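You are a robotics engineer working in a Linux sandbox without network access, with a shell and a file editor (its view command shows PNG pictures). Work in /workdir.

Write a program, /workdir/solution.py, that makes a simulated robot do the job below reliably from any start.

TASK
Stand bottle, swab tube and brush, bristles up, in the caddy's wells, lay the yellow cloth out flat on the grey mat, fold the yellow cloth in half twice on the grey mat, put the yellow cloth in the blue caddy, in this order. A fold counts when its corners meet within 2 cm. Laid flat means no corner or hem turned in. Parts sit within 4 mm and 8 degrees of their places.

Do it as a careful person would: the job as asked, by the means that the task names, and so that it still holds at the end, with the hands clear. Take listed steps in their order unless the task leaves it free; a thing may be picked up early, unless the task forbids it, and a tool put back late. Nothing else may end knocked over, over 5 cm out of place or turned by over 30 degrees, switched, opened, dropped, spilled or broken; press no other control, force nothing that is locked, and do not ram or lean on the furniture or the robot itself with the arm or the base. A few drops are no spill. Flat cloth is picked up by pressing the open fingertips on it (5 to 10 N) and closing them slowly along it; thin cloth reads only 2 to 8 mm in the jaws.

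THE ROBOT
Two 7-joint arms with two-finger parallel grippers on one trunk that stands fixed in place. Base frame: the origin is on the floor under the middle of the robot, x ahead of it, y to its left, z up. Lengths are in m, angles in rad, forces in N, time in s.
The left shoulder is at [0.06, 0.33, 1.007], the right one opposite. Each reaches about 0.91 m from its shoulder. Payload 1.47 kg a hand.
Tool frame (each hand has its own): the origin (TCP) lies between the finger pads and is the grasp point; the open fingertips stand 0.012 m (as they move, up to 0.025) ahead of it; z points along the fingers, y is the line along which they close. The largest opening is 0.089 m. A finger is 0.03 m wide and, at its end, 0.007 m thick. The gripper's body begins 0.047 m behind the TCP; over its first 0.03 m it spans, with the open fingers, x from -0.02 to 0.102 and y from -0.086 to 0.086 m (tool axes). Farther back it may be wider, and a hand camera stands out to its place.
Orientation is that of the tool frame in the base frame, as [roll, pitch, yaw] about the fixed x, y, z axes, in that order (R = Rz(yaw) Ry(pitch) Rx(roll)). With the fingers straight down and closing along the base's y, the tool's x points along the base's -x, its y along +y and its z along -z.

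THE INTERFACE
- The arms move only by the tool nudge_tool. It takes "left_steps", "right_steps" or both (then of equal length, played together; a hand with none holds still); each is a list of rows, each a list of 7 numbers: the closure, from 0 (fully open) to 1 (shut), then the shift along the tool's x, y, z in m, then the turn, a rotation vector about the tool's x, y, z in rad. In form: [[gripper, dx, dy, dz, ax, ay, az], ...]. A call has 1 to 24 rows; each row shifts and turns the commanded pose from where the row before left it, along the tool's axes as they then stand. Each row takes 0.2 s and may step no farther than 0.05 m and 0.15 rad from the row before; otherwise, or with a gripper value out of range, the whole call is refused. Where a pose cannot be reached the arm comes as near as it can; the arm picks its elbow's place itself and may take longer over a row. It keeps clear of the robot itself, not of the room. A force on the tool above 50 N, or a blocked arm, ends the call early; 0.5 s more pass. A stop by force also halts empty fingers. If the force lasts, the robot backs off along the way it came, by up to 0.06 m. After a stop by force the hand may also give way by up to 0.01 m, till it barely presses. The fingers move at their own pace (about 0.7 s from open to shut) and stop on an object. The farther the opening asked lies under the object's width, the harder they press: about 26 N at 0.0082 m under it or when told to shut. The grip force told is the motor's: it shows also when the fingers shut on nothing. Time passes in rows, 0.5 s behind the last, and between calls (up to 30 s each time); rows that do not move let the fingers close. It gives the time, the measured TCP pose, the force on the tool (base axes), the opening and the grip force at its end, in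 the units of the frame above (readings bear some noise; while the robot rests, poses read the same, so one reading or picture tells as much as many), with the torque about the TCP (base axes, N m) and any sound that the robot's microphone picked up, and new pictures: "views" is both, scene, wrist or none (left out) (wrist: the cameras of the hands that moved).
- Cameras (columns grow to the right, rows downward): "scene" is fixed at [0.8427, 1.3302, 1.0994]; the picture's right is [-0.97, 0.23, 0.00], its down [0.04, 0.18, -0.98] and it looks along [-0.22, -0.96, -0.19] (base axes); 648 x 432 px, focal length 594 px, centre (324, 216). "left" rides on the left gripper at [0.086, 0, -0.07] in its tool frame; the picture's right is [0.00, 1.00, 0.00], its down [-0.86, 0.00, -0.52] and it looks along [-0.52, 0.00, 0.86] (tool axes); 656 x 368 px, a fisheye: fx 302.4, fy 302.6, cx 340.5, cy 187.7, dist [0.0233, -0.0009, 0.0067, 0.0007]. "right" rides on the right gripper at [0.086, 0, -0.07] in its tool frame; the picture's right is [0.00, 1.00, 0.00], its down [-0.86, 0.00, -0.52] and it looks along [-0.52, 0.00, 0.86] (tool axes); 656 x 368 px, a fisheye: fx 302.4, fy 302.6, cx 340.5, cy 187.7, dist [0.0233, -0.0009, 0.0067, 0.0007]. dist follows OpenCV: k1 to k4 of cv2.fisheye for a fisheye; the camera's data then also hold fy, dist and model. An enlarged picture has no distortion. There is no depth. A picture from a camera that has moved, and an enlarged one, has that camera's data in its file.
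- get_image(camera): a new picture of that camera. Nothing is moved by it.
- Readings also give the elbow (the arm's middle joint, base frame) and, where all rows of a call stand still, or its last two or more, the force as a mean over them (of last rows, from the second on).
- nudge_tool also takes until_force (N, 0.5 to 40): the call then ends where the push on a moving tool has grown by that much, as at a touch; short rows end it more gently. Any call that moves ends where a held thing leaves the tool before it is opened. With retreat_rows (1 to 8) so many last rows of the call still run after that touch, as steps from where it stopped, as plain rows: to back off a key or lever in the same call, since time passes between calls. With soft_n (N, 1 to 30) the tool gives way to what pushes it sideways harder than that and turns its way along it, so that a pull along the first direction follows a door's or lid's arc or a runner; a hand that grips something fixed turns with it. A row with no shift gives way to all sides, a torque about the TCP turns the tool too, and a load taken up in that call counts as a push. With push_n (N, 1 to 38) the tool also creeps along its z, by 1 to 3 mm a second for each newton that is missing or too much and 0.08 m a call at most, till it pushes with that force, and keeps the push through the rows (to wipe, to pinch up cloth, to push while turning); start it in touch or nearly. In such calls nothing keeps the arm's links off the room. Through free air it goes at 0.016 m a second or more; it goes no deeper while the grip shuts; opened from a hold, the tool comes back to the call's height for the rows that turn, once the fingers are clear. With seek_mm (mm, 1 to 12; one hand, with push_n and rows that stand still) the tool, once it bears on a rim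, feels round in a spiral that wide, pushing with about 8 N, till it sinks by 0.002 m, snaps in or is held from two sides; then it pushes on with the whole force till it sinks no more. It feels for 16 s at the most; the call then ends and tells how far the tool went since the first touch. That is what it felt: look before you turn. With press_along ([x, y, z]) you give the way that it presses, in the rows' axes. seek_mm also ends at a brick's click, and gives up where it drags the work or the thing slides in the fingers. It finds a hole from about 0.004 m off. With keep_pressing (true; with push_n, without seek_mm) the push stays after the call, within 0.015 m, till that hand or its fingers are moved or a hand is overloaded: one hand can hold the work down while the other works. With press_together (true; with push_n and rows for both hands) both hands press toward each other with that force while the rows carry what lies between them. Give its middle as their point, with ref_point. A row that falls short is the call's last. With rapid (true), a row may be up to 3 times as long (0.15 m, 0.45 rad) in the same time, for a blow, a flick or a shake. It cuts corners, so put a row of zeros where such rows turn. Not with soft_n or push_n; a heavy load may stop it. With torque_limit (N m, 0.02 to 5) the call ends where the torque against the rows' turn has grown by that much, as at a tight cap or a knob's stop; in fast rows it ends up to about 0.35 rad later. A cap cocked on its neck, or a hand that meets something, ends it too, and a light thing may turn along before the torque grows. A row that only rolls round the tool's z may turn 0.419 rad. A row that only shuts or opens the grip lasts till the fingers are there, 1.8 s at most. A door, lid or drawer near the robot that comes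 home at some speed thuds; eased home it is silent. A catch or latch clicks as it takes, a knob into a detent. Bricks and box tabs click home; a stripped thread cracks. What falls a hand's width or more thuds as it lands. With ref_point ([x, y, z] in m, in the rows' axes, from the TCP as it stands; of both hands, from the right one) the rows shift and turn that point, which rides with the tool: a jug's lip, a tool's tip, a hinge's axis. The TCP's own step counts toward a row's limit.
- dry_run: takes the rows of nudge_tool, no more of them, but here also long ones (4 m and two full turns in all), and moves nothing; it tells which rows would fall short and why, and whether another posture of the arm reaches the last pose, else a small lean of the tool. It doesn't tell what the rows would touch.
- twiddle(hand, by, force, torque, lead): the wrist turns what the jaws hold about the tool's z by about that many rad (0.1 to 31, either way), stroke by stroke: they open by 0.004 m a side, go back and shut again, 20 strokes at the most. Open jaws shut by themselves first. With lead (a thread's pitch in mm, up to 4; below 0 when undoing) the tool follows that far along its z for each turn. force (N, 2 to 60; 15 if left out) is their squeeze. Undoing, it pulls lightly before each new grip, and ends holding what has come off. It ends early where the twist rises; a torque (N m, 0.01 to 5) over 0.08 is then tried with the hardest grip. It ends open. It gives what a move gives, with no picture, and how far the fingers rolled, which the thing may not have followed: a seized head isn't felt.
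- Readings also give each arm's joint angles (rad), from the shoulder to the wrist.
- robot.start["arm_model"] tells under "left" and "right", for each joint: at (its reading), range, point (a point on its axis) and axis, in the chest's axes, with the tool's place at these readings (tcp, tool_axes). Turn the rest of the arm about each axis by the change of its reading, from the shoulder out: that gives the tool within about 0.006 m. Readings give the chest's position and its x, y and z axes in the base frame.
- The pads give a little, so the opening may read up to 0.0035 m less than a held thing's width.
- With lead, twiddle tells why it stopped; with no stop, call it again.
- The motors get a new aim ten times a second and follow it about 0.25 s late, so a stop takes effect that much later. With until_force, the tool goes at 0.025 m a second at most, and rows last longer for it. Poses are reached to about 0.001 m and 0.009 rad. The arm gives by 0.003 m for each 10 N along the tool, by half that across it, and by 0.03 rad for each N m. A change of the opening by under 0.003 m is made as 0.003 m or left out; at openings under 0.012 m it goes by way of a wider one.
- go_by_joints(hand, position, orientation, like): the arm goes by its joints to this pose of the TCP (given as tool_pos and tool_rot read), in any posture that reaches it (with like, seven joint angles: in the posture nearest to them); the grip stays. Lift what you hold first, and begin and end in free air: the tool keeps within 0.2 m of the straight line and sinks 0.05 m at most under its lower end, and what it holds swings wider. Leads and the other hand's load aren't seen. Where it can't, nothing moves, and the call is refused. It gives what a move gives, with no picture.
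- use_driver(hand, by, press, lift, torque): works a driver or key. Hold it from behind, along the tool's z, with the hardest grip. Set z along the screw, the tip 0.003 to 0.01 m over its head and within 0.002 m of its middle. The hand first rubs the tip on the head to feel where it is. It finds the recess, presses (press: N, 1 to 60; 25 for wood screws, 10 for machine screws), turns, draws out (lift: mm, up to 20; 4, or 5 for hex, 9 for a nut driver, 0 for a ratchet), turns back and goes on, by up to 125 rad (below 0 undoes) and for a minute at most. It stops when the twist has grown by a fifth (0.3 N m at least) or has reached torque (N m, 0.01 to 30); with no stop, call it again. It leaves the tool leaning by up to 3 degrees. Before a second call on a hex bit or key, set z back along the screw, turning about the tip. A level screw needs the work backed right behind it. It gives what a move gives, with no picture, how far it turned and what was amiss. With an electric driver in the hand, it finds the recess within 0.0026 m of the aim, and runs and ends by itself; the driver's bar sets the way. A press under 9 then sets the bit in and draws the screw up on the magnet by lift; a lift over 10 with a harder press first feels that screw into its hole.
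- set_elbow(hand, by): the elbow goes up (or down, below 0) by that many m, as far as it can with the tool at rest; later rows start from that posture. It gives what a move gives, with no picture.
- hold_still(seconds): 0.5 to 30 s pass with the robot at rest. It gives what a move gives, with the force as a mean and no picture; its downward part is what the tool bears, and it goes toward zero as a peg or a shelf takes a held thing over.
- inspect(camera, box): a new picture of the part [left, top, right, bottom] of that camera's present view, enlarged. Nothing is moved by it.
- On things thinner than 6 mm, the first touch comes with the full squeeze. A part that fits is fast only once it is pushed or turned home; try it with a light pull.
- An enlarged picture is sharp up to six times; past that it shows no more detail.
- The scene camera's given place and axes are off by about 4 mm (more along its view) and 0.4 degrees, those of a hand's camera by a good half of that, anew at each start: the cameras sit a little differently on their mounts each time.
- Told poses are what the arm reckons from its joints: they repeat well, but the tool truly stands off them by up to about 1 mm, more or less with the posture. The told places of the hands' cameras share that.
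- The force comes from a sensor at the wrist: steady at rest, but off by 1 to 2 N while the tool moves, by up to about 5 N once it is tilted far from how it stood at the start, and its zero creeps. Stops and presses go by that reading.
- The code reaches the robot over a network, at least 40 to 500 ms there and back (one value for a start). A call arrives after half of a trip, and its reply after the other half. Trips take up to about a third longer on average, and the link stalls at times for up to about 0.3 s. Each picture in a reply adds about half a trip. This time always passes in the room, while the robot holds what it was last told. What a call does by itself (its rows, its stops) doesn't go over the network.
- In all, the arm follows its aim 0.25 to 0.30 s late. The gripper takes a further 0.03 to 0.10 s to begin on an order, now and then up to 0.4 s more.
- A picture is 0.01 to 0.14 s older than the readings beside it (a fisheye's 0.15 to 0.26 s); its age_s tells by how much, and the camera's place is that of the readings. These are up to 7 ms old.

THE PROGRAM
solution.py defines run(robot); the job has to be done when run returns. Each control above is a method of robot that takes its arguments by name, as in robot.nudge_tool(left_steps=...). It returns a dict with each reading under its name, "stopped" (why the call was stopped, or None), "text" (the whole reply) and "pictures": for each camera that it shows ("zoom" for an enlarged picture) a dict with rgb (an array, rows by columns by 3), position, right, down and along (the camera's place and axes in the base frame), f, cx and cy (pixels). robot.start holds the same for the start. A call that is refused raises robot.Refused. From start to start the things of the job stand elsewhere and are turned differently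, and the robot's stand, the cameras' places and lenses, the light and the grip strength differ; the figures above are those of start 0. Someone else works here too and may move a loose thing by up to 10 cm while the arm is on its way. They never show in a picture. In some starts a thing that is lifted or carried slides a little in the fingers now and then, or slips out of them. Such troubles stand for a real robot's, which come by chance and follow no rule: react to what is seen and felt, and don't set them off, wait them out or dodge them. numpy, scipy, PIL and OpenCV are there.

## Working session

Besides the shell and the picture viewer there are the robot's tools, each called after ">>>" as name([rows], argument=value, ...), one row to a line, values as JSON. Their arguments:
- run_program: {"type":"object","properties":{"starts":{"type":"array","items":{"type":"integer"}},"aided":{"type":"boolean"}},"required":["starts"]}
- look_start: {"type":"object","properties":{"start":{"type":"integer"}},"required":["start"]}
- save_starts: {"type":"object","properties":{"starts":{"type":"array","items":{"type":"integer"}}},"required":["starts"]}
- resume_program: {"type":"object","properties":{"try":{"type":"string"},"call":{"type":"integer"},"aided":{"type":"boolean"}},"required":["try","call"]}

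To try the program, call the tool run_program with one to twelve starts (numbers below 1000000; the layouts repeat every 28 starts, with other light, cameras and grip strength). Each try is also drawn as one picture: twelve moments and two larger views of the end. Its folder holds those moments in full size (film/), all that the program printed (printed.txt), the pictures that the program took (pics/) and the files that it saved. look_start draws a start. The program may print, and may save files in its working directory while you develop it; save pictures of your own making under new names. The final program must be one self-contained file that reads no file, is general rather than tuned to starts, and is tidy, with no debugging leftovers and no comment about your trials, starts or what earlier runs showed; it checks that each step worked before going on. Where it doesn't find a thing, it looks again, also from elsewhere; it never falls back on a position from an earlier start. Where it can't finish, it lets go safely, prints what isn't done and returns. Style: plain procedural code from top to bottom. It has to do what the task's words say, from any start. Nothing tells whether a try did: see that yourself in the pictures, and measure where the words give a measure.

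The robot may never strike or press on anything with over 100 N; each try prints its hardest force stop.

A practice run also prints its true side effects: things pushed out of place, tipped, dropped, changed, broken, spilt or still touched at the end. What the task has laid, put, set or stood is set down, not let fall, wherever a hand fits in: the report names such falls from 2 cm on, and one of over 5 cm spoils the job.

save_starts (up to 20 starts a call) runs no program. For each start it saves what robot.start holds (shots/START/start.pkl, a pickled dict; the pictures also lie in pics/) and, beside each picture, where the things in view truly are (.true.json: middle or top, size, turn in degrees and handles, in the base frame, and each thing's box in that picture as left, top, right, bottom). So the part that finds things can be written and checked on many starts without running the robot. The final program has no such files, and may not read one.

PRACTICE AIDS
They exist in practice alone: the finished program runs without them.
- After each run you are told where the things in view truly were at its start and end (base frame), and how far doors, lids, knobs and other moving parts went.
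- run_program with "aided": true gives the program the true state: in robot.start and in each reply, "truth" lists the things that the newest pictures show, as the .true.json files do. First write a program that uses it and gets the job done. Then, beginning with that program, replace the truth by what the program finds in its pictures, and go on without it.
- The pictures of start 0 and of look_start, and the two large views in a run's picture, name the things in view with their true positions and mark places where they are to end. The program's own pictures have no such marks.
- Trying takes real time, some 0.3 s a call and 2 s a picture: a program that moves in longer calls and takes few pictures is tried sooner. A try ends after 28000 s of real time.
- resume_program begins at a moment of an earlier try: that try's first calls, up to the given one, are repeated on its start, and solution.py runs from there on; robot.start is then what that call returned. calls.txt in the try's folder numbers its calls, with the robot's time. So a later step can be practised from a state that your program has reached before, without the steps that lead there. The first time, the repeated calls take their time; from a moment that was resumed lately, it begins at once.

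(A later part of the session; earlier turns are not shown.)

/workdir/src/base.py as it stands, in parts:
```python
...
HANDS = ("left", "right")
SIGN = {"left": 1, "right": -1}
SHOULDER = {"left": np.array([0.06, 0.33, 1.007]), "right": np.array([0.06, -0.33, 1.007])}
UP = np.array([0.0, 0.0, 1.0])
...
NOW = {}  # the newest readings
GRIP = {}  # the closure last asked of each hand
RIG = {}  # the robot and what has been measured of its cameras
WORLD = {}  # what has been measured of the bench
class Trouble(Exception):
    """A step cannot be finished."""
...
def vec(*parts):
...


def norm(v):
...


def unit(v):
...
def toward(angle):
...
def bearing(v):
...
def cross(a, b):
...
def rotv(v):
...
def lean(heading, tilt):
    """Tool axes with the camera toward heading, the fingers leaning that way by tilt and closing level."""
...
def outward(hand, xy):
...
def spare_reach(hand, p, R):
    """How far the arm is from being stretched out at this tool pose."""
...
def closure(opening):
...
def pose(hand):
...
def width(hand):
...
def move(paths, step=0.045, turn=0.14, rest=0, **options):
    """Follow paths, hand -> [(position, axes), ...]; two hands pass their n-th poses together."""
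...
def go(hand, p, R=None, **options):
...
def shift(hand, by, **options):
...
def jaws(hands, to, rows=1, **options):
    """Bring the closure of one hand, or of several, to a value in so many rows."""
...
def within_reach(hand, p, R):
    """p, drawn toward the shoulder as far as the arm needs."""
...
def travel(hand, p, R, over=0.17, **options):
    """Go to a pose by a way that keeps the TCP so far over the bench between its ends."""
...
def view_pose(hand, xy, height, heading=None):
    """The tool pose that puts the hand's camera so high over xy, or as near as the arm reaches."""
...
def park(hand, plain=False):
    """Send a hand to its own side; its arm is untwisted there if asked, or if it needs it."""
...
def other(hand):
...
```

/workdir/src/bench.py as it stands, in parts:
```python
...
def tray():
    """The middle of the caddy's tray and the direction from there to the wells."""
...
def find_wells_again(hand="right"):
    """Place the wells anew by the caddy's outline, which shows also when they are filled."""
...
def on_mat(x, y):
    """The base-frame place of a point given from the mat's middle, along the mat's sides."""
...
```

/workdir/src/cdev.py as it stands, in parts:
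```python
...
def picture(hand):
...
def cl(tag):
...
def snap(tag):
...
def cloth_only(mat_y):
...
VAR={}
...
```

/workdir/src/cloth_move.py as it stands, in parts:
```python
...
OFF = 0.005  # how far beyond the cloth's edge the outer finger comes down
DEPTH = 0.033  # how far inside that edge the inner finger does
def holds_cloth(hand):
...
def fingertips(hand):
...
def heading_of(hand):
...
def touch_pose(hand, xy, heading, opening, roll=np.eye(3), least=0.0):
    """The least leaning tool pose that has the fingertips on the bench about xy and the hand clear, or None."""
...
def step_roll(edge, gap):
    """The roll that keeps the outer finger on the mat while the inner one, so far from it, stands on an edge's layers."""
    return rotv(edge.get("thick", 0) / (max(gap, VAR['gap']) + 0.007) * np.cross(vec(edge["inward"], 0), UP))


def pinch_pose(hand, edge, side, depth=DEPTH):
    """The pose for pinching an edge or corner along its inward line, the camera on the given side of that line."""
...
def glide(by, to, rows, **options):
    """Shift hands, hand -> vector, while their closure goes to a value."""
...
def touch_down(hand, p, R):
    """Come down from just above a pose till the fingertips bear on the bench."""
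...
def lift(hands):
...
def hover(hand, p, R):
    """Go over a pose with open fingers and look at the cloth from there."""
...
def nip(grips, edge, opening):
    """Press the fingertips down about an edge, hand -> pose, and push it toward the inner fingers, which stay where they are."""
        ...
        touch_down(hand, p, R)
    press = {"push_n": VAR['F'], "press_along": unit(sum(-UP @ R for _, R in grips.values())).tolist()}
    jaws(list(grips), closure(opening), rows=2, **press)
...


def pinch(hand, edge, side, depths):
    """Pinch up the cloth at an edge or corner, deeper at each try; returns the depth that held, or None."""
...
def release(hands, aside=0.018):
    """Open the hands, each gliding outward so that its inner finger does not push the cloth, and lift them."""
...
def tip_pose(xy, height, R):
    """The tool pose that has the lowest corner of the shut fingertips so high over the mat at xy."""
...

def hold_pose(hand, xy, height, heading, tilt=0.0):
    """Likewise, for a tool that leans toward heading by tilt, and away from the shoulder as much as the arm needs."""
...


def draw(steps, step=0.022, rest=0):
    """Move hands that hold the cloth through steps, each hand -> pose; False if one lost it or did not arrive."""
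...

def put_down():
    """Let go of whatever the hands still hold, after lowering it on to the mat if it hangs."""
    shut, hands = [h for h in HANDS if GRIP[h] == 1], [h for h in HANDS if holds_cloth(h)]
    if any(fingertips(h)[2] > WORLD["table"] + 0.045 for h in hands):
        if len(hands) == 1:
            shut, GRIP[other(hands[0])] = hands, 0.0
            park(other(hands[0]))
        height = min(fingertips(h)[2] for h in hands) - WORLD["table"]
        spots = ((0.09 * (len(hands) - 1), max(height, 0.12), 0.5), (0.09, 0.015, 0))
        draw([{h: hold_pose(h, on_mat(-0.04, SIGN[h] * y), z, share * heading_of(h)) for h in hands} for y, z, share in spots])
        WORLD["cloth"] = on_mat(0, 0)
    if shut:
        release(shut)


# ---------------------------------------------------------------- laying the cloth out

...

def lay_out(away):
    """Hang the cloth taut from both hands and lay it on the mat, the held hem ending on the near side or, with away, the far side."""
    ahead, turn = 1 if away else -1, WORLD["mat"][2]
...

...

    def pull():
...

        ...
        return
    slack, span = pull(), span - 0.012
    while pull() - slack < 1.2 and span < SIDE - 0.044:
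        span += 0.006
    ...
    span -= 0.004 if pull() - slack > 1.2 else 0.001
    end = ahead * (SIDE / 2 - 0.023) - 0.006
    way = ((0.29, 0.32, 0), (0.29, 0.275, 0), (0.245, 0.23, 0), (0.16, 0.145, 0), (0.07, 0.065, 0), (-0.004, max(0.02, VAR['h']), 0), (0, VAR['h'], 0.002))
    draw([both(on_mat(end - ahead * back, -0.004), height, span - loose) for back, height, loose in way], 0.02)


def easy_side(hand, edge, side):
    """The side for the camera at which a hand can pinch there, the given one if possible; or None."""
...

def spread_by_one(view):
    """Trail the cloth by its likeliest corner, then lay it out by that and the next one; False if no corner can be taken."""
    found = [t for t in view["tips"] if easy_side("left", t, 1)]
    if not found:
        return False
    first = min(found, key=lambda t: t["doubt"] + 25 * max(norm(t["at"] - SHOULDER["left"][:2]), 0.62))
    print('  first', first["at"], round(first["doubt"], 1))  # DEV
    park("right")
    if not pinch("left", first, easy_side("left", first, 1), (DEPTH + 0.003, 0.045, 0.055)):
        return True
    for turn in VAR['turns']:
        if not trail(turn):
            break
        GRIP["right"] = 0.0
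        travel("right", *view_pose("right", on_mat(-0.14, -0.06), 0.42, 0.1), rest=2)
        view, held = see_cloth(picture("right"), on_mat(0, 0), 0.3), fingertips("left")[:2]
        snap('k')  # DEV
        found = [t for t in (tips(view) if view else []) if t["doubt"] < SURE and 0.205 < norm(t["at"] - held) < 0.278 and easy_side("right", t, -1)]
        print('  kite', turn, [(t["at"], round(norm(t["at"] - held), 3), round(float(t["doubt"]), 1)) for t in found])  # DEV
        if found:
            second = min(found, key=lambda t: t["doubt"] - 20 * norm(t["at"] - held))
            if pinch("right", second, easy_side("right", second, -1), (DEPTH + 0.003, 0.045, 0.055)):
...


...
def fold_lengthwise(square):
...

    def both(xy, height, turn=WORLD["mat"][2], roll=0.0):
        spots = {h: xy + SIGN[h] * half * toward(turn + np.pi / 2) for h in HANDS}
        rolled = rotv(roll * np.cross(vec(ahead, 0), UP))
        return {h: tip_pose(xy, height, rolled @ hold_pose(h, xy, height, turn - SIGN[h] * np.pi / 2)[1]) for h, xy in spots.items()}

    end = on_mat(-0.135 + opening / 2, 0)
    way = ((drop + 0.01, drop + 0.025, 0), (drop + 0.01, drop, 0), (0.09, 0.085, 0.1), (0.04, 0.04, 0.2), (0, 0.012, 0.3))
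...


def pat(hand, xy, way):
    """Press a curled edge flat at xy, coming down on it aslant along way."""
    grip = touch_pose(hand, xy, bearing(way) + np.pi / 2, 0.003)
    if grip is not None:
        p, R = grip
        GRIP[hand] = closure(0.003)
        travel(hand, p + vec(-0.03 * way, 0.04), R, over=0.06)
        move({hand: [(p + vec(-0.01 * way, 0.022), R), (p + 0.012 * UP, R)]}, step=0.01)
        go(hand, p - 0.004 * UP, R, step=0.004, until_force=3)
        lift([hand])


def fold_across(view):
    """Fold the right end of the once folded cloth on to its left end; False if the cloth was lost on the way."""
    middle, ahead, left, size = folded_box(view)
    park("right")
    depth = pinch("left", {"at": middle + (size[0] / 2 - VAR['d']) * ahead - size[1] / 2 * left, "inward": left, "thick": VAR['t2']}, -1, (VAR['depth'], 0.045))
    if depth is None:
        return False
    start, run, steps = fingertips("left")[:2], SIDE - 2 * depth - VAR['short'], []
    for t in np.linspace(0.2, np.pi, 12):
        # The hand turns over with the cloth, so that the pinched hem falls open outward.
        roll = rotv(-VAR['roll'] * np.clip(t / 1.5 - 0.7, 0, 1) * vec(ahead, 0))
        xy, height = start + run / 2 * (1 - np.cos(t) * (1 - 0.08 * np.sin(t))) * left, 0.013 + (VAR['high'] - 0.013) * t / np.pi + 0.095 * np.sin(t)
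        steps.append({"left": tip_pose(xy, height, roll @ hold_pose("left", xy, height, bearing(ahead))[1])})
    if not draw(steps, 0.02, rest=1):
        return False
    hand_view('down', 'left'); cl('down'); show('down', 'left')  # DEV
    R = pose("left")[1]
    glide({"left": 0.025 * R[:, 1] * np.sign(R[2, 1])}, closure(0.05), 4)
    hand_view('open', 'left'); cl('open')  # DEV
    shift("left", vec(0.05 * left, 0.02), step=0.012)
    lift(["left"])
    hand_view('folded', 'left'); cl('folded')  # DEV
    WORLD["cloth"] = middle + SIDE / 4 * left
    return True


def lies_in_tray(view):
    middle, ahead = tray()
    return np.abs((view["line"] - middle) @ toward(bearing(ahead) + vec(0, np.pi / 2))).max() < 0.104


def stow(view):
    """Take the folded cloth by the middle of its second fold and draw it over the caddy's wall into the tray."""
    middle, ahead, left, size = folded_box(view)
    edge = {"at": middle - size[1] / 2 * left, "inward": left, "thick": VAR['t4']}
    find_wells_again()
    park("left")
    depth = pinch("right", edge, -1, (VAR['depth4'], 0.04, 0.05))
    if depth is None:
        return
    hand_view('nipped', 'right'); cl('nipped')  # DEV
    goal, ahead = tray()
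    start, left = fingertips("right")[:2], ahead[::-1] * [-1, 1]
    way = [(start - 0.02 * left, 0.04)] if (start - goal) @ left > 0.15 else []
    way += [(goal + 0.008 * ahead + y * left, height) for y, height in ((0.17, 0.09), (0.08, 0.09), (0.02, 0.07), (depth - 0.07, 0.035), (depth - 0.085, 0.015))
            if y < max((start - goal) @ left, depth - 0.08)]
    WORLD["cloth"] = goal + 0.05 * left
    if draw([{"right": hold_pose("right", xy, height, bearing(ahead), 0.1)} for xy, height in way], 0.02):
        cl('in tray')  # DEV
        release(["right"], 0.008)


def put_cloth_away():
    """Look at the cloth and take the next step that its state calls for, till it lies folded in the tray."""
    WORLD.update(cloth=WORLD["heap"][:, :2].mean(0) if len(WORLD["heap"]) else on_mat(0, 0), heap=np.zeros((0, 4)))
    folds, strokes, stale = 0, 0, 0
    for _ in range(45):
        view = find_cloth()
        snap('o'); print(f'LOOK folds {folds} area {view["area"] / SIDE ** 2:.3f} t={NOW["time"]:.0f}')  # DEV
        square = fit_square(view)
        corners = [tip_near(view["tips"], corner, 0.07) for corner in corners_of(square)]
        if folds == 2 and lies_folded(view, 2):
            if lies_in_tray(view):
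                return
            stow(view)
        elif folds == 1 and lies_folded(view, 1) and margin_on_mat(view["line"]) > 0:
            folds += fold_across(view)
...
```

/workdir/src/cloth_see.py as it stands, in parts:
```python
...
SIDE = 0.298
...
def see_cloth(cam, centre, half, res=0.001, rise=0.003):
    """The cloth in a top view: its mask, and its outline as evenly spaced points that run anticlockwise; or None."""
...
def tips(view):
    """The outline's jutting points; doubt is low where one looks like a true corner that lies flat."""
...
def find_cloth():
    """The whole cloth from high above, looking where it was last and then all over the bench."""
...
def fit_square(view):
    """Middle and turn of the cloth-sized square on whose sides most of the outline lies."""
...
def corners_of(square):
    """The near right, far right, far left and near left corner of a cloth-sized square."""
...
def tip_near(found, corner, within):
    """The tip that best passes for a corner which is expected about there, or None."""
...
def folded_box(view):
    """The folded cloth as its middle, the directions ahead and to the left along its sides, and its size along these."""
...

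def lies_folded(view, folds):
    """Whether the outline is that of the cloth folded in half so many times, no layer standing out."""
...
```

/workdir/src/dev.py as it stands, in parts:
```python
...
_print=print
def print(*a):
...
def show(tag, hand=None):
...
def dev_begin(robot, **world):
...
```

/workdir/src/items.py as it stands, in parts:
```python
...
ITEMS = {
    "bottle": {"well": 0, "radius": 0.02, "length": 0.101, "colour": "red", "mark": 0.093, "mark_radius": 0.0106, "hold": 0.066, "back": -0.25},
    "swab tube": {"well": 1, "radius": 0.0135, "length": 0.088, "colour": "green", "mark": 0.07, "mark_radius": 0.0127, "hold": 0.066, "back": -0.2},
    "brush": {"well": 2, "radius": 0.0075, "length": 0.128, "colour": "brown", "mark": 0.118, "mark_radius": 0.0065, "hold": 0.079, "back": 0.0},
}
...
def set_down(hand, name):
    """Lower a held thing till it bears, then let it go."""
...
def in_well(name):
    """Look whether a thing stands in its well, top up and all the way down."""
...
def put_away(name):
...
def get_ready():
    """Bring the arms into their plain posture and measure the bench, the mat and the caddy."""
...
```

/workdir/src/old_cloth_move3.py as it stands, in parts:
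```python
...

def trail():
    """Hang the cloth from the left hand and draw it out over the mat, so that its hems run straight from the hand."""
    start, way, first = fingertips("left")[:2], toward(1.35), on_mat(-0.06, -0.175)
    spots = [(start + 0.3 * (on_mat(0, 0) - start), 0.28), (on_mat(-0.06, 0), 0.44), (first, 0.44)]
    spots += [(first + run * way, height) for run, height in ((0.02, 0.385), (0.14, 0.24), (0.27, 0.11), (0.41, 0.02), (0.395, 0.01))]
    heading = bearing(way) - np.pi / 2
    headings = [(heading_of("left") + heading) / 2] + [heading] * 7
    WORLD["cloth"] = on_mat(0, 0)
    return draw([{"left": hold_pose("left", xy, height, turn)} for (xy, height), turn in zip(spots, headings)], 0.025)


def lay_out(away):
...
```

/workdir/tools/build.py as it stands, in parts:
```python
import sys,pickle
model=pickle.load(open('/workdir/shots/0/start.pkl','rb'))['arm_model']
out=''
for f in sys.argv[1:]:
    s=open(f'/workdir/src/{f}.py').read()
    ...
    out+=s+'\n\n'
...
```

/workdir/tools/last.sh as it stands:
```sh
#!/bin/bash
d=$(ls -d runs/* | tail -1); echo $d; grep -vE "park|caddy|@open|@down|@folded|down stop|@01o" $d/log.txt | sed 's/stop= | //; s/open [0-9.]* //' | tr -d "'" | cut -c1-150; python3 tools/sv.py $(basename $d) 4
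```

```bash
cd /workdir && python3 - <<'EOF'
import re
s=open('src/cloth_move.py').read()

def swap(name, new):
    global s
    m=re.search(r'^def '+name+r'\(.*?(?=^def |^# -----|\Z)', s, re.S|re.M)
    assert m, name
    s=s[:m.start()]+new.strip('\n')+'\n\n\n'+s[m.end():]

s=s.replace("max(gap, VAR['gap'])","max(gap, 0.016)").replace("VAR['F']","7")

swap('hold_pose','''
def hold_pose(hand, xy, height, heading, tilt=0.0, roll=np.eye(3)):
    """Likewise, for a tool that leans toward heading by tilt, is rolled so, and leans from the shoulder as much as the arm needs."""
    axis = vec(toward(outward(hand, xy) - np.pi / 2), 0)
    for angle in np.arange(0, 1.3, 0.03):
        p, R = tip_pose(xy, height, roll @ rotv(angle * axis) @ lean(heading, tilt))
        if spare_reach(hand, p, R) > 0.02:
            break
    return within_reach(hand, p, R), R
''')

swap('put_down','''
def put_down():
    """Let go of whatever the hands still hold, after drawing it down on to the mat if it hangs."""
    shut, hands = [h for h in HANDS if GRIP[h] == 1], [h for h in HANDS if holds_cloth(h)]
    if any(fingertips(h)[2] > WORLD["table"] + 0.045 for h in hands):
        height = min(fingertips(h)[2] for h in hands) - WORLD["table"]
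        spots = ((0.09, max(height, 0.12), 0.5), (0.09, 0.015, 0))
        if len(hands) == 1:
            shut, GRIP[other(hands[0])] = hands, 0.0
            park(other(hands[0]))
            spots = ((-0.06, max(height, 0.25), 0.5), (0.04, 0.1, 0.2), (0.14, 0.015, 0))
        draw([{h: hold_pose(h, on_mat(-0.04, SIGN[h] * y if h == "left" or len(hands) == 2 else y), z, share * heading_of(h)) for h in hands} for y, z, share in spots])
        WORLD["cloth"] = on_mat(0, 0)
    if shut:
        release(shut)
''')

swap('trail','''
def trail():
    """Hang the cloth from the left hand and draw it out over the mat, so that its hems run straight from the hand."""
    start, way, first = fingertips("left")[:2], toward(1.35), on_mat(-0.06, -0.175)
    spots = [(start + 0.3 * (on_mat(0, 0) - start), 0.28), (on_mat(-0.06, 0), 0.44), (first, 0.44)]
    spots += [(first + run * way, height) for run, height in ((0.02, 0.385), (0.14, 0.24), (0.27, 0.11), (0.41, 0.02), (0.395, 0.01))]
    headings = np.full(len(spots), bearing(way) - np.pi / 2)
    headings[0] = (headings[0] + heading_of("left")) / 2
    WORLD["cloth"] = on_mat(0, 0)
    return draw([{"left": hold_pose("left", xy, height, heading)} for (xy, height), heading in zip(spots, headings)], 0.025)
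''')

s=s.replace('''def lay_out(away):
    """Hang the cloth taut from both hands and lay it on the mat, the held hem ending on the near side or, with away, the far side."""''',
'''def lay_out(away):
    """Hang the cloth taut from both hands and lay it on the mat, the held edge ending on the near side or, with away, the far side."""''')
s=s.replace('''    slack, span = pull(), span - 0.012
    while pull() - slack < 1.2 and span < SIDE - 0.044:''','''    slack, span, widest = pull(), span - 0.012, SIDE - 0.04 if span < SIDE - 0.04 else span + 0.02
    while pull() - slack < 1.2 and span < widest - 0.004:''')
s=s.replace('''    end = ahead * (SIDE / 2 - 0.023) - 0.006
''','''    end, aside = ahead * (SIDE / 2 - 0.023) - 0.006, np.clip(2 * (span - 0.255), 0, 0.07) - 0.004
''')
s=s.replace("(-0.004, max(0.02, VAR['h']), 0), (0, VAR['h'], 0.002))","(-0.004, 0.02, 0), (0, 0.018, 0.002))")
s=s.replace("both(on_mat(end - ahead * back, -0.004), height","both(on_mat(end - ahead * back, aside), height")

swap('spread_by_one','''
def spread_by_one(view):
    """Trail the cloth by its likeliest corner, then lay it out by that and a tip one hem away; False if no corner can be taken."""
    found = [t for t in view["tips"] if easy_side("left", t, 1)]
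    if not found:
        return False
    first = min(found, key=lambda t: t["doubt"] + 25 * max(norm(t["at"] - SHOULDER["left"][:2]), 0.62))
    print('  first', first["at"], round(first["doubt"], 1))  # DEV
    park("right")
    if pinch("left", first, easy_side("left", first, 1), (DEPTH + 0.003, 0.045, 0.055)) and trail():
        GRIP["right"] = 0.0
        travel("right", *view_pose("right", on_mat(-0.14, -0.06), 0.42, 0.1), rest=2)
        view, held = see_cloth(picture("right"), on_mat(0, 0), 0.3), fingertips("left")[:2]
        snap('k')  # DEV
        found = [t for t in (tips(view) if view else []) if 0.205 < norm(t["at"] - held) < 0.345 and easy_side("right", t, -1)]
        print('  kite', [(t["at"], round(norm(t["at"] - held), 3), round(float(t["doubt"]), 1)) for t in found])  # DEV
        second = min(found, key=lambda t: t["doubt"] + 45 * abs(norm(t["at"] - held) - 0.255), default=None)
        if second and pinch("right", second, easy_side("right", second, -1), (DEPTH + 0.003, 0.045, 0.055)):
            lay_out(cross(held - second["at"], second["inward"]) > 0)
    return True
''')

s=s.replace('''        spots = {h: xy + SIGN[h] * half * toward(turn + np.pi / 2) for h in HANDS}
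        rolled = rotv(roll * np.cross(vec(ahead, 0), UP))
        return {h: tip_pose(xy, height, rolled @ hold_pose(h, xy, height, turn - SIGN[h] * np.pi / 2)[1]) for h, xy in spots.items()}
''','''        rolled = rotv(roll * np.cross(vec(ahead, 0), UP))
        return {h: hold_pose(h, xy + SIGN[h] * half * toward(turn + np.pi / 2), height, turn - SIGN[h] * np.pi / 2, 0, rolled) for h in HANDS}
''').replace("end = on_mat(-0.135 + opening / 2, 0)","end = on_mat(-0.15 + opening / 2, 0)")

swap('pat','''
def pat(hand, xy, way):
    """Stroke a curled hem outward along way and press it flat at xy."""
    grip = touch_pose(hand, xy, bearing(way) - np.pi / 2, 0.003)
    if grip is not None:
        p, R = grip
        GRIP[hand] = closure(0.003)
        travel(hand, p + vec(-0.035 * way, 0.04), R, over=0.07)
        move({hand: [(p + vec(-0.03 * way, 0.016), R), (p + 0.014 * UP, R)]}, step=0.008)
        go(hand, p - 0.004 * UP, R, step=0.004, until_force=3)
        lift([hand])
''')

swap('fold_across','''
def fold_across(view):
    """Fold the right end of the once folded cloth on to its left end, a hand at each corner; False if it was not carried over."""
    middle, ahead, left, size = folded_box(view)
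    end = {"at": middle - (size[1] / 2 - 0.002) * left, "inward": left, "thick": 0.0021}
    # The near hand leans far forward, which keeps its body away from the other hand's.
    tilts, rolls = {"left": 0.0, "right": 1.0}, {"left": 0.8, "right": 0.4}
    places = {"left": size[0] / 2 - 0.034, "right": 0.018 - size[0] / 2}
    grips = {h: pinch_pose(h, dict(end, at=end["at"] + places[h] * ahead, tilt=tilts[h]), -1) for h in HANDS}
    view = None not in grips.values() and hover("left", *grips["left"])
    if not view or np.linalg.norm(view["line"] - end["at"] - places["left"] * ahead, axis=1).min() > 0.008:
        return False
    p, R = grips["right"]
    GRIP["right"] = 0.0
    travel("right", p + vec(-0.09 * ahead, 0.04), R, over=0.12)
    go("right", p + 0.04 * UP, R, rest=1)
    done = norm(pose("right")[0] - p) < 0.045
    if done:
        nip(grips, end, DEPTH + OFF)
        starts, run = {h: fingertips(h)[:2] for h in HANDS}, SIDE - 2 * DEPTH - VAR['short']

        def both(t):
            """The hands turn over with the cloth, so that the pinched hem falls open outward."""
            along, height = run / 2 * (1 - np.cos(t) * (1 - 0.08 * np.sin(t))), 0.013 + 0.017 * t / np.pi + 0.095 * np.sin(t)
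            turn = np.clip(t / 1.5 - 0.7, 0, 1) * vec(-ahead, 0)
            return {h: hold_pose(h, starts[h] + along * left, height, bearing(ahead), tilts[h], rotv(rolls[h] * turn)) for h in HANDS}

        done = draw([{h: (pose(h)[0] + 0.008 * UP, pose(h)[1]) for h in HANDS}], rest=1) and draw([both(t) for t in np.linspace(0.2, np.pi, 12)], 0.02, rest=1)
        cl('down'); show('down')  # DEV
    if done:
        glide({h: 0.025 * pose(h)[1][:, 1] * np.sign(pose(h)[1][1, 1]) for h in HANDS}, closure(0.05), 4)
        move({h: [(within_reach(h, pose(h)[0] + vec(0.04 * left, 0.02), pose(h)[1]), pose(h)[1])] for h in HANDS}, step=0.012)
        lift(HANDS)
        cl('folded')  # DEV
    elif GRIP["right"] == 1:
        lower_and_release()
    shift("right", vec(-0.08 * ahead - 0.05 * left, 0.0))
    park("right")
    if done:
        for x in (0.018 - size[0] / 2, size[0] / 2 - 0.022):
            pat("left", middle + x * ahead + (size[1] / 2 - VAR['pat']) * left, left)
            cl('patted')  # DEV
        WORLD.update(cloth=middle + SIDE / 4 * left, diagonal=unit(ahead + left))
    return done
''')
s=s.replace('''def fold_across(view):''','''def lower_and_release():
    """Give up a fold: bring both hands straight down to the mat and open them."""
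    move({h: [(pose(h)[0] - max(fingertips(h)[2] - WORLD["table"] - 0.03, 0) * UP, pose(h)[1])] for h in HANDS}, step=0.02)
    release(HANDS)


def fold_across(view):''')

swap('stow','''
def stow(view):
    """Take the folded cloth by the corner where its folds meet and draw it over the caddy's wall into the tray; False if it is out of reach."""
    middle, ahead, left, size = folded_box(view)
    out = max((a * size[0] / 2 * ahead + b * size[1] / 2 * left for a in (-1, 1) for b in (-1, 1)), key=lambda v: -v @ WORLD["diagonal"])
    corner, inward, opening = middle + out, -unit(out), 0.06
    park("left")
    find_wells_again()
    grip = touch_pose("right", corner + 0.014 * inward, bearing(inward), opening)
    if grip is None:
        return False
    view = hover("right", *grip)
    if view is None or abs(((view["line"] - corner) @ inward).min() - 0.004) > 0.012 or abs(cross(view["middle"] - corner, inward)) > 0.02:
        print('   moved?', view and (((view["line"] - corner) @ inward).min(), cross(view["middle"] - corner, inward)))  # DEV
        return True
    GRIP["right"] = closure(opening)
    touch_down("right", *grip)
    jaws("right", GRIP["right"], rows=2, push_n=4)
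    jaws("right", 1.0, rows=12, push_n=4)
    show('corner', 'right')  # DEV
    goal, ahead = tray()
    left = ahead[::-1] * [-1, 1]
    way = ((-0.035, 0.28, 0.03, 1.1), (-0.008, 0.2, 0.05, 1.25), (0.006, 0.14, 0.065, 1.25), (0.01, 0.07, 0.085, 1.2), (0, 0.01, 0.08, 0.9),
           (-0.04, -0.04, 0.045, 0.7), (-0.072, -0.072, 0.016, 0.7))
    way = [spot for spot in way[:-1] if spot[1] < (corner - goal) @ left] + [way[-1]]
    draw([{"right": hold_pose("right", goal + x * ahead + y * left, height, bearing(ahead) + turn)} for x, y, height, turn in way], 0.02, rest=1)
    cl('in tray')  # DEV
    WORLD.update(diagonal=toward(heading_of("right")), cloth=fingertips("right")[:2] + 0.09 * toward(heading_of("right")))
    if fingertips("right")[2] < WORLD["table"] + 0.045:
        jaws("right", closure(0.03), rows=4)
        lift(["right"])
    return True
''')

s=s.replace('''        if folds == 2 and lies_folded(view, 2):
            if lies_in_tray(view):
                return
            stow(view)
        elif folds == 1''','''        packed = folds == 2 and lies_folded(view, 2)
        if packed and lies_in_tray(view):
            return
        if packed:
            folds = 2 if stow(view) else 3
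        elif folds == 1''')
open('src/cloth_move.py','w').write(s.rstrip()+'\n')

s=open('src/cloth_see.py').read()
s=s[:s.index('def lies_folded')]+'''def ruffle(view):
    """The sharpest change of shade well inside the outline; rucks and creases make it large."""
    inside = ndimage.distance_transform_edt(view["mask"]) * view["res"]
    weight = (inside > 0.003).astype(np.float32)
    shade = np.log(view["rgb"][..., 0] + 0.03) * weight
    fine, coarse = (cv2.GaussianBlur(shade, (0, 0), blur / view["res"]) / np.maximum(cv2.GaussianBlur(weight, (0, 0), blur / view["res"]), 0.001)
                    for blur in (0.0015, 0.006))
    return np.abs(fine - coarse)[inside > 0.025].max(initial=0)


def lies_folded(view, folds):
    """Whether the cloth looks folded in half so many times, its top smooth and no layer standing out."""
    size = folded_box(view)[3]
    over = size - vec(SIDE / 2, SIDE / folds)
    print('   folded?', folds, over, round(view["area"] / size.prod(), 3), f'ruffle {ruffle(view):.3f}')  # DEV
    return -0.02 < over.min() and over.max() < 0.02 and view["area"] > 0.9 * size.prod() and ruffle(view) < VAR['ruffle']
'''
open('src/cloth_see.py','w').write(s)
EOF
cat > src/c17.py <<'EOF'
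def state():
    view = find_cloth(); snap('o'); square = fit_square(view)
    return view, square, [tip_near(view["tips"], corner, 0.07) for corner in corners_of(square)]

def run(robot):
    dev_begin(robot); t0=_tm.time()
    cloth_only(0.08); WORLD.update(heap=np.zeros((0,4)), cloth=vec(0.66,0.08))
    VAR.update(short=0.024,pat=0.012,ruffle=0.2)
    try:
        view,square,corners=state()
        if not lies_folded(view,1) or not fold_across(view): raise Trouble('fold 2')
        view,square,corners=state(); lies_folded(view,2)
        stow(view); put_down()
        view,square,corners=state(); lies_folded(view,2); print(lies_in_tray(view))
    except Trouble as e:
        _print('TROUBLE',e)
    print('real',_tm.time()-t0)
EOF
python3 tools/build.py base bench items cloth_see cloth_move dev cdev c17; grep -n "VAR" src/cloth_move.py src/cloth_see.py
```

```text
src/cloth_move.py:374:        starts, run = {h: fingertips(h)[:2] for h in HANDS}, SIDE - 2 * DEPTH - VAR['short']
src/cloth_move.py:395:            pat("left", middle + x * ahead + (size[1] / 2 - VAR['pat']) * left, left)
src/cloth_see.py:150:    return -0.02 < over.min() and over.max() < 0.02 and view["area"] > 0.9 * size.prod() and ruffle(view) < VAR['ruffle']
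```

>>> resume_program(try="044_start19", call=112, aided=true)

```text
start 19: the program ran to its end; ended at 339 s after 46 calls; force stops 0; side effects: none; picture: runs/058_start19/film.png
truly, at the start (base frame, m): flux cleaner bottle middle [0.567, 0.319, 0.79], turned -39.0 degrees; swab tube middle [0.614, 0.52, 0.784], turned -151.0 degrees; flux brush middle [0.562, 0.501, 0.747], turned 175.0 degrees; yellow cloth middle [0.752, 0.379, 0.758], its own corners [[0.773, 0.412, 0.741], [0.834, 0.347, 0.742], [0.796, 0.315, 0.759], [0.623, 0.445, 0.741]], 31% lying open; grey mat top [0.71, 0.08, 0.742], turned -90.0 degrees; blue caddy top [0.647, -0.24, 0.744], turned -90.0 degrees; blue caddy middle [0.675, -0.24, 0.76], turned -90.0 degrees
truly, at the end (base frame, m): flux cleaner bottle middle [0.57, 0.332, 0.79], turned -57.0 degrees; swab tube middle [0.614, 0.52, 0.784], turned -151.0 degrees; flux brush middle [0.562, 0.501, 0.747], turned 175.0 degrees; yellow cloth middle [0.641, -0.251, 0.749], its own corners [[0.702, -0.168, 0.752], [0.703, -0.179, 0.758], [0.706, -0.189, 0.754], [0.703, -0.166, 0.751]], 26% lying open; grey mat top [0.71, 0.08, 0.742], turned -90.0 degrees; blue caddy top [0.647, -0.24, 0.744], turned -90.0 degrees; blue caddy middle [0.675, -0.24, 0.76], turned -90.0 degrees
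```

```bash
cd /workdir && grep -vE "park|caddy" runs/058_start19/log.txt | sed 's/stop= | //; s/open [0-9.]* //' | tr -d "'" | cut -c1-190; cat tools/snaps.py | head -30
```

```text
  @01o top 0.751 [[731,232,11],[730,-65,7],[728,-67,7],[729,230,8]] {03: 4, 12: 3}
   folded? 1 [0.003 0.006] 0.976 ruffle 0.020
[260.0] pressed l p=[ 0.7089 -0.053   0.7693] w=0.0376 gf=0.1 F=[0.7, 0.0, 4.2]
    moment [-0.01, -0.06, 0.02] tipz 0.7459
[260.0] pressed r p=[ 0.5901 -0.0517  0.7686] w=0.0388 gf=1.0 F=[-2.8, -1.2, 8.2]
    moment [-0.19, 0.23, -0.12] tipz 0.7556
[262.3] nipped l p=[ 0.7069 -0.0392  0.7696] w=0.0056 gf=5.4 F=[-0.5, -3.8, 7.2]
    moment [-0.04, -0.05, 0.01] tipz 0.7456
[262.3] nipped r p=[ 0.5922 -0.0344  0.7686] w=0.0048 gf=28.0 F=[1.3, -2.7, 6.3]
    moment [0.1, 0.15, 0.06] tipz 0.7554
  @down top 0.791 [[731,226,10],[729,170,35],[725,156,31],[729,227,8]] {01: 61, 03: 3, 12: 15, 13: 63}
[271.4] down l p=[0.7122 0.1885 0.7895] w=0.0052 gf=4.1 F=[-1.0, -0.4, -0.2] | r p=[0.5924 0.1796 0.7968] w=0.0044 gf=28.2 F=[2.4, 0.5, 0.8]
  @folded top 0.766 [[728,243,9],[727,231,21],[728,219,26],[727,242,7]] {01: 17, 02: 29, 03: 2, 12: 13, 13: 18, 23: 30}
  @patted top 0.765 [[728,242,9],[727,233,20],[728,220,25],[727,242,7]] {01: 14, 02: 27, 03: 2, 12: 14, 13: 16, 23: 28}
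  @patted top 0.758 [[728,242,9],[727,238,16],[731,226,14],[727,242,7]] {01: 8, 02: 17, 03: 2, 12: 13, 13: 10, 23: 18}
  @02o top 0.758 [[728,242,9],[727,238,16],[731,226,14],[727,242,7]] {01: 8, 02: 17, 03: 2, 12: 13, 13: 10, 23: 18}
   folded? 2 [0.0067 0.0023] 0.981 ruffle 0.023
[324.8] corner r p=[0.6042 0.0929 0.768 ] w=0.0064 gf=8.7 F=[-0.8, 0.2, 4.2]
  @in tray top 0.787 [[702,-168,11],[703,-180,20],[707,-190,15],[703,-166,11]] {01: 15, 02: 23, 03: 2, 12: 12, 13: 17, 23: 25}
  @03o top 0.765 [[702,-168,12],[703,-179,18],[706,-189,14],[703,-166,11]] {01: 13, 02: 21, 03: 2, 12: 11, 13: 15, 23: 23}
   folded? 2 [0.0028 0.0043] 0.943 ruffle 0.043
True
real 297.24749851226807
import sys,pickle; sys.path.insert(0,'/workdir/tools')
from off import *
use(globals(),'base','bench')
def draw(f,centre=None,half=0.22,res=0.0014):
    cam,t,hands=pickle.load(open(f,'rb'))[:3]
    v=top_view(cam,0.745,centre if centre is not None else t['centre'],half,res)
    im=u8(v)
    for k,c in enumerate(t['own_corners']):
        cv2.circle(im,px(v,c),2,(255,0,0),-1); cv2.putText(im,f"{k}"+(f":{(c[2]-0.741)*1000:.0f}" if c[2]>0.7465 else ''),px(v,c),0,0.4,(0,0,255),1)
    cv2.putText(im,f.split('/')[-2][4:]+' '+f.split('snap_')[-1][:-4]+f" {t['lies_open']}",(2,12),0,0.4,(255,0,255),1)
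    return im
if __name__=='__main__':
    cols=int(sys.argv[1]); half=float(sys.argv[2]); res=float(sys.argv[3])
    sheet([draw(f,None,half,res) for f in sys.argv[4:]],cols)
```

```bash
cd /workdir && grep -E "@" runs/057_start19/log.txt | cut -c1-170 | tail -4; cat > src/main.py <<'EOF'
# ---------------------------------------------------------------- the job

def let_go_of_all():
    """Set down whatever a hand still holds and take both hands clear."""
    for hand in HANDS:
        if GRIP[hand] == 1 and width(hand) > 0.01:
            set_down(hand, "bottle")
    if "wells" in WORLD:
        put_down()
    for hand in HANDS:
        park(hand)


def run(robot):
    RIG.update(robot=robot, left=np.zeros(7), right=np.zeros(7))
    NOW.update(robot.start)
    GRIP.update(left=0.0, right=0.0)
    WORLD.update(table=0.74, table_doubt=0.01, done=[], things={}, heap=np.zeros((0, 4)))
    dev_setup(robot)  # DEV
    try:
        get_ready()
        for name in ITEMS:
            put_away(name)
            show('done ' + name)  # DEV
        put_cloth_away()
        WORLD["done"].append("yellow cloth")
        find_wells_again()
        for name in ITEMS:
            if not in_well(name):
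                WORLD["done"].remove(name)
                put_away(name)
    except (Trouble, robot.Refused) as trouble:
        print("Stopped:", trouble)
    let_go_of_all()
    left_over = [name for name in [*ITEMS, "yellow cloth"] if name not in WORLD["done"]]
    print("Not put away: " + ", ".join(left_over) if left_over else "All is in the caddy.")
    dev_end()  # DEV
EOF
cat > src/d1.py <<'EOF'
def dev_setup(robot):
    VAR.update(t0=_tm.time(), limit=800, ruffle=0.075, pat=0.012)
    VAR['short']=(0.012,0.016,0.019)[int(robot.start['pictures']['scene']['rgb'].sum())%3]
    print(VAR)

def dev_end():
    cl('end'); print('real', _tm.time()-VAR['t0'], 'sim', NOW['time'])

_find_cloth=find_cloth
def find_cloth():
    if NOW['time']>VAR['limit']: raise Trouble('dev limit')
    return _find_cloth()
EOF
python3 tools/build.py base bench items cloth_see cloth_move main dev cdev d1
```

```text
  @down open 0.26 top 0.789 [[730,227,10],[728,179,34],[723,171,27],[728,227,8]] {'01': 54, '02': 59, '03': 3, '12': 12, '13': 55, '23': 59}
  @open open 0.25 top 0.78 [[730,232,4],[718,209,40],[719,208,40],[730,231,3]] {'01': 44, '02': 45, '03': 1, '12': 1, '13': 45, '23': 45}
  @folded open 0.26 top 0.765 [[729,236,7],[725,236,23],[725,230,25],[729,231,5]] {'01': 16, '02': 19, '03': 5, '12': 6, '13': 19, '23': 20}
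  @02o open 0.26 top 0.765 [[729,236,7],[725,236,23],[725,230,25],[729,231,5]] {'01': 16, '02': 19, '03': 5, '12': 6, '13': 19, '23': 20}
```

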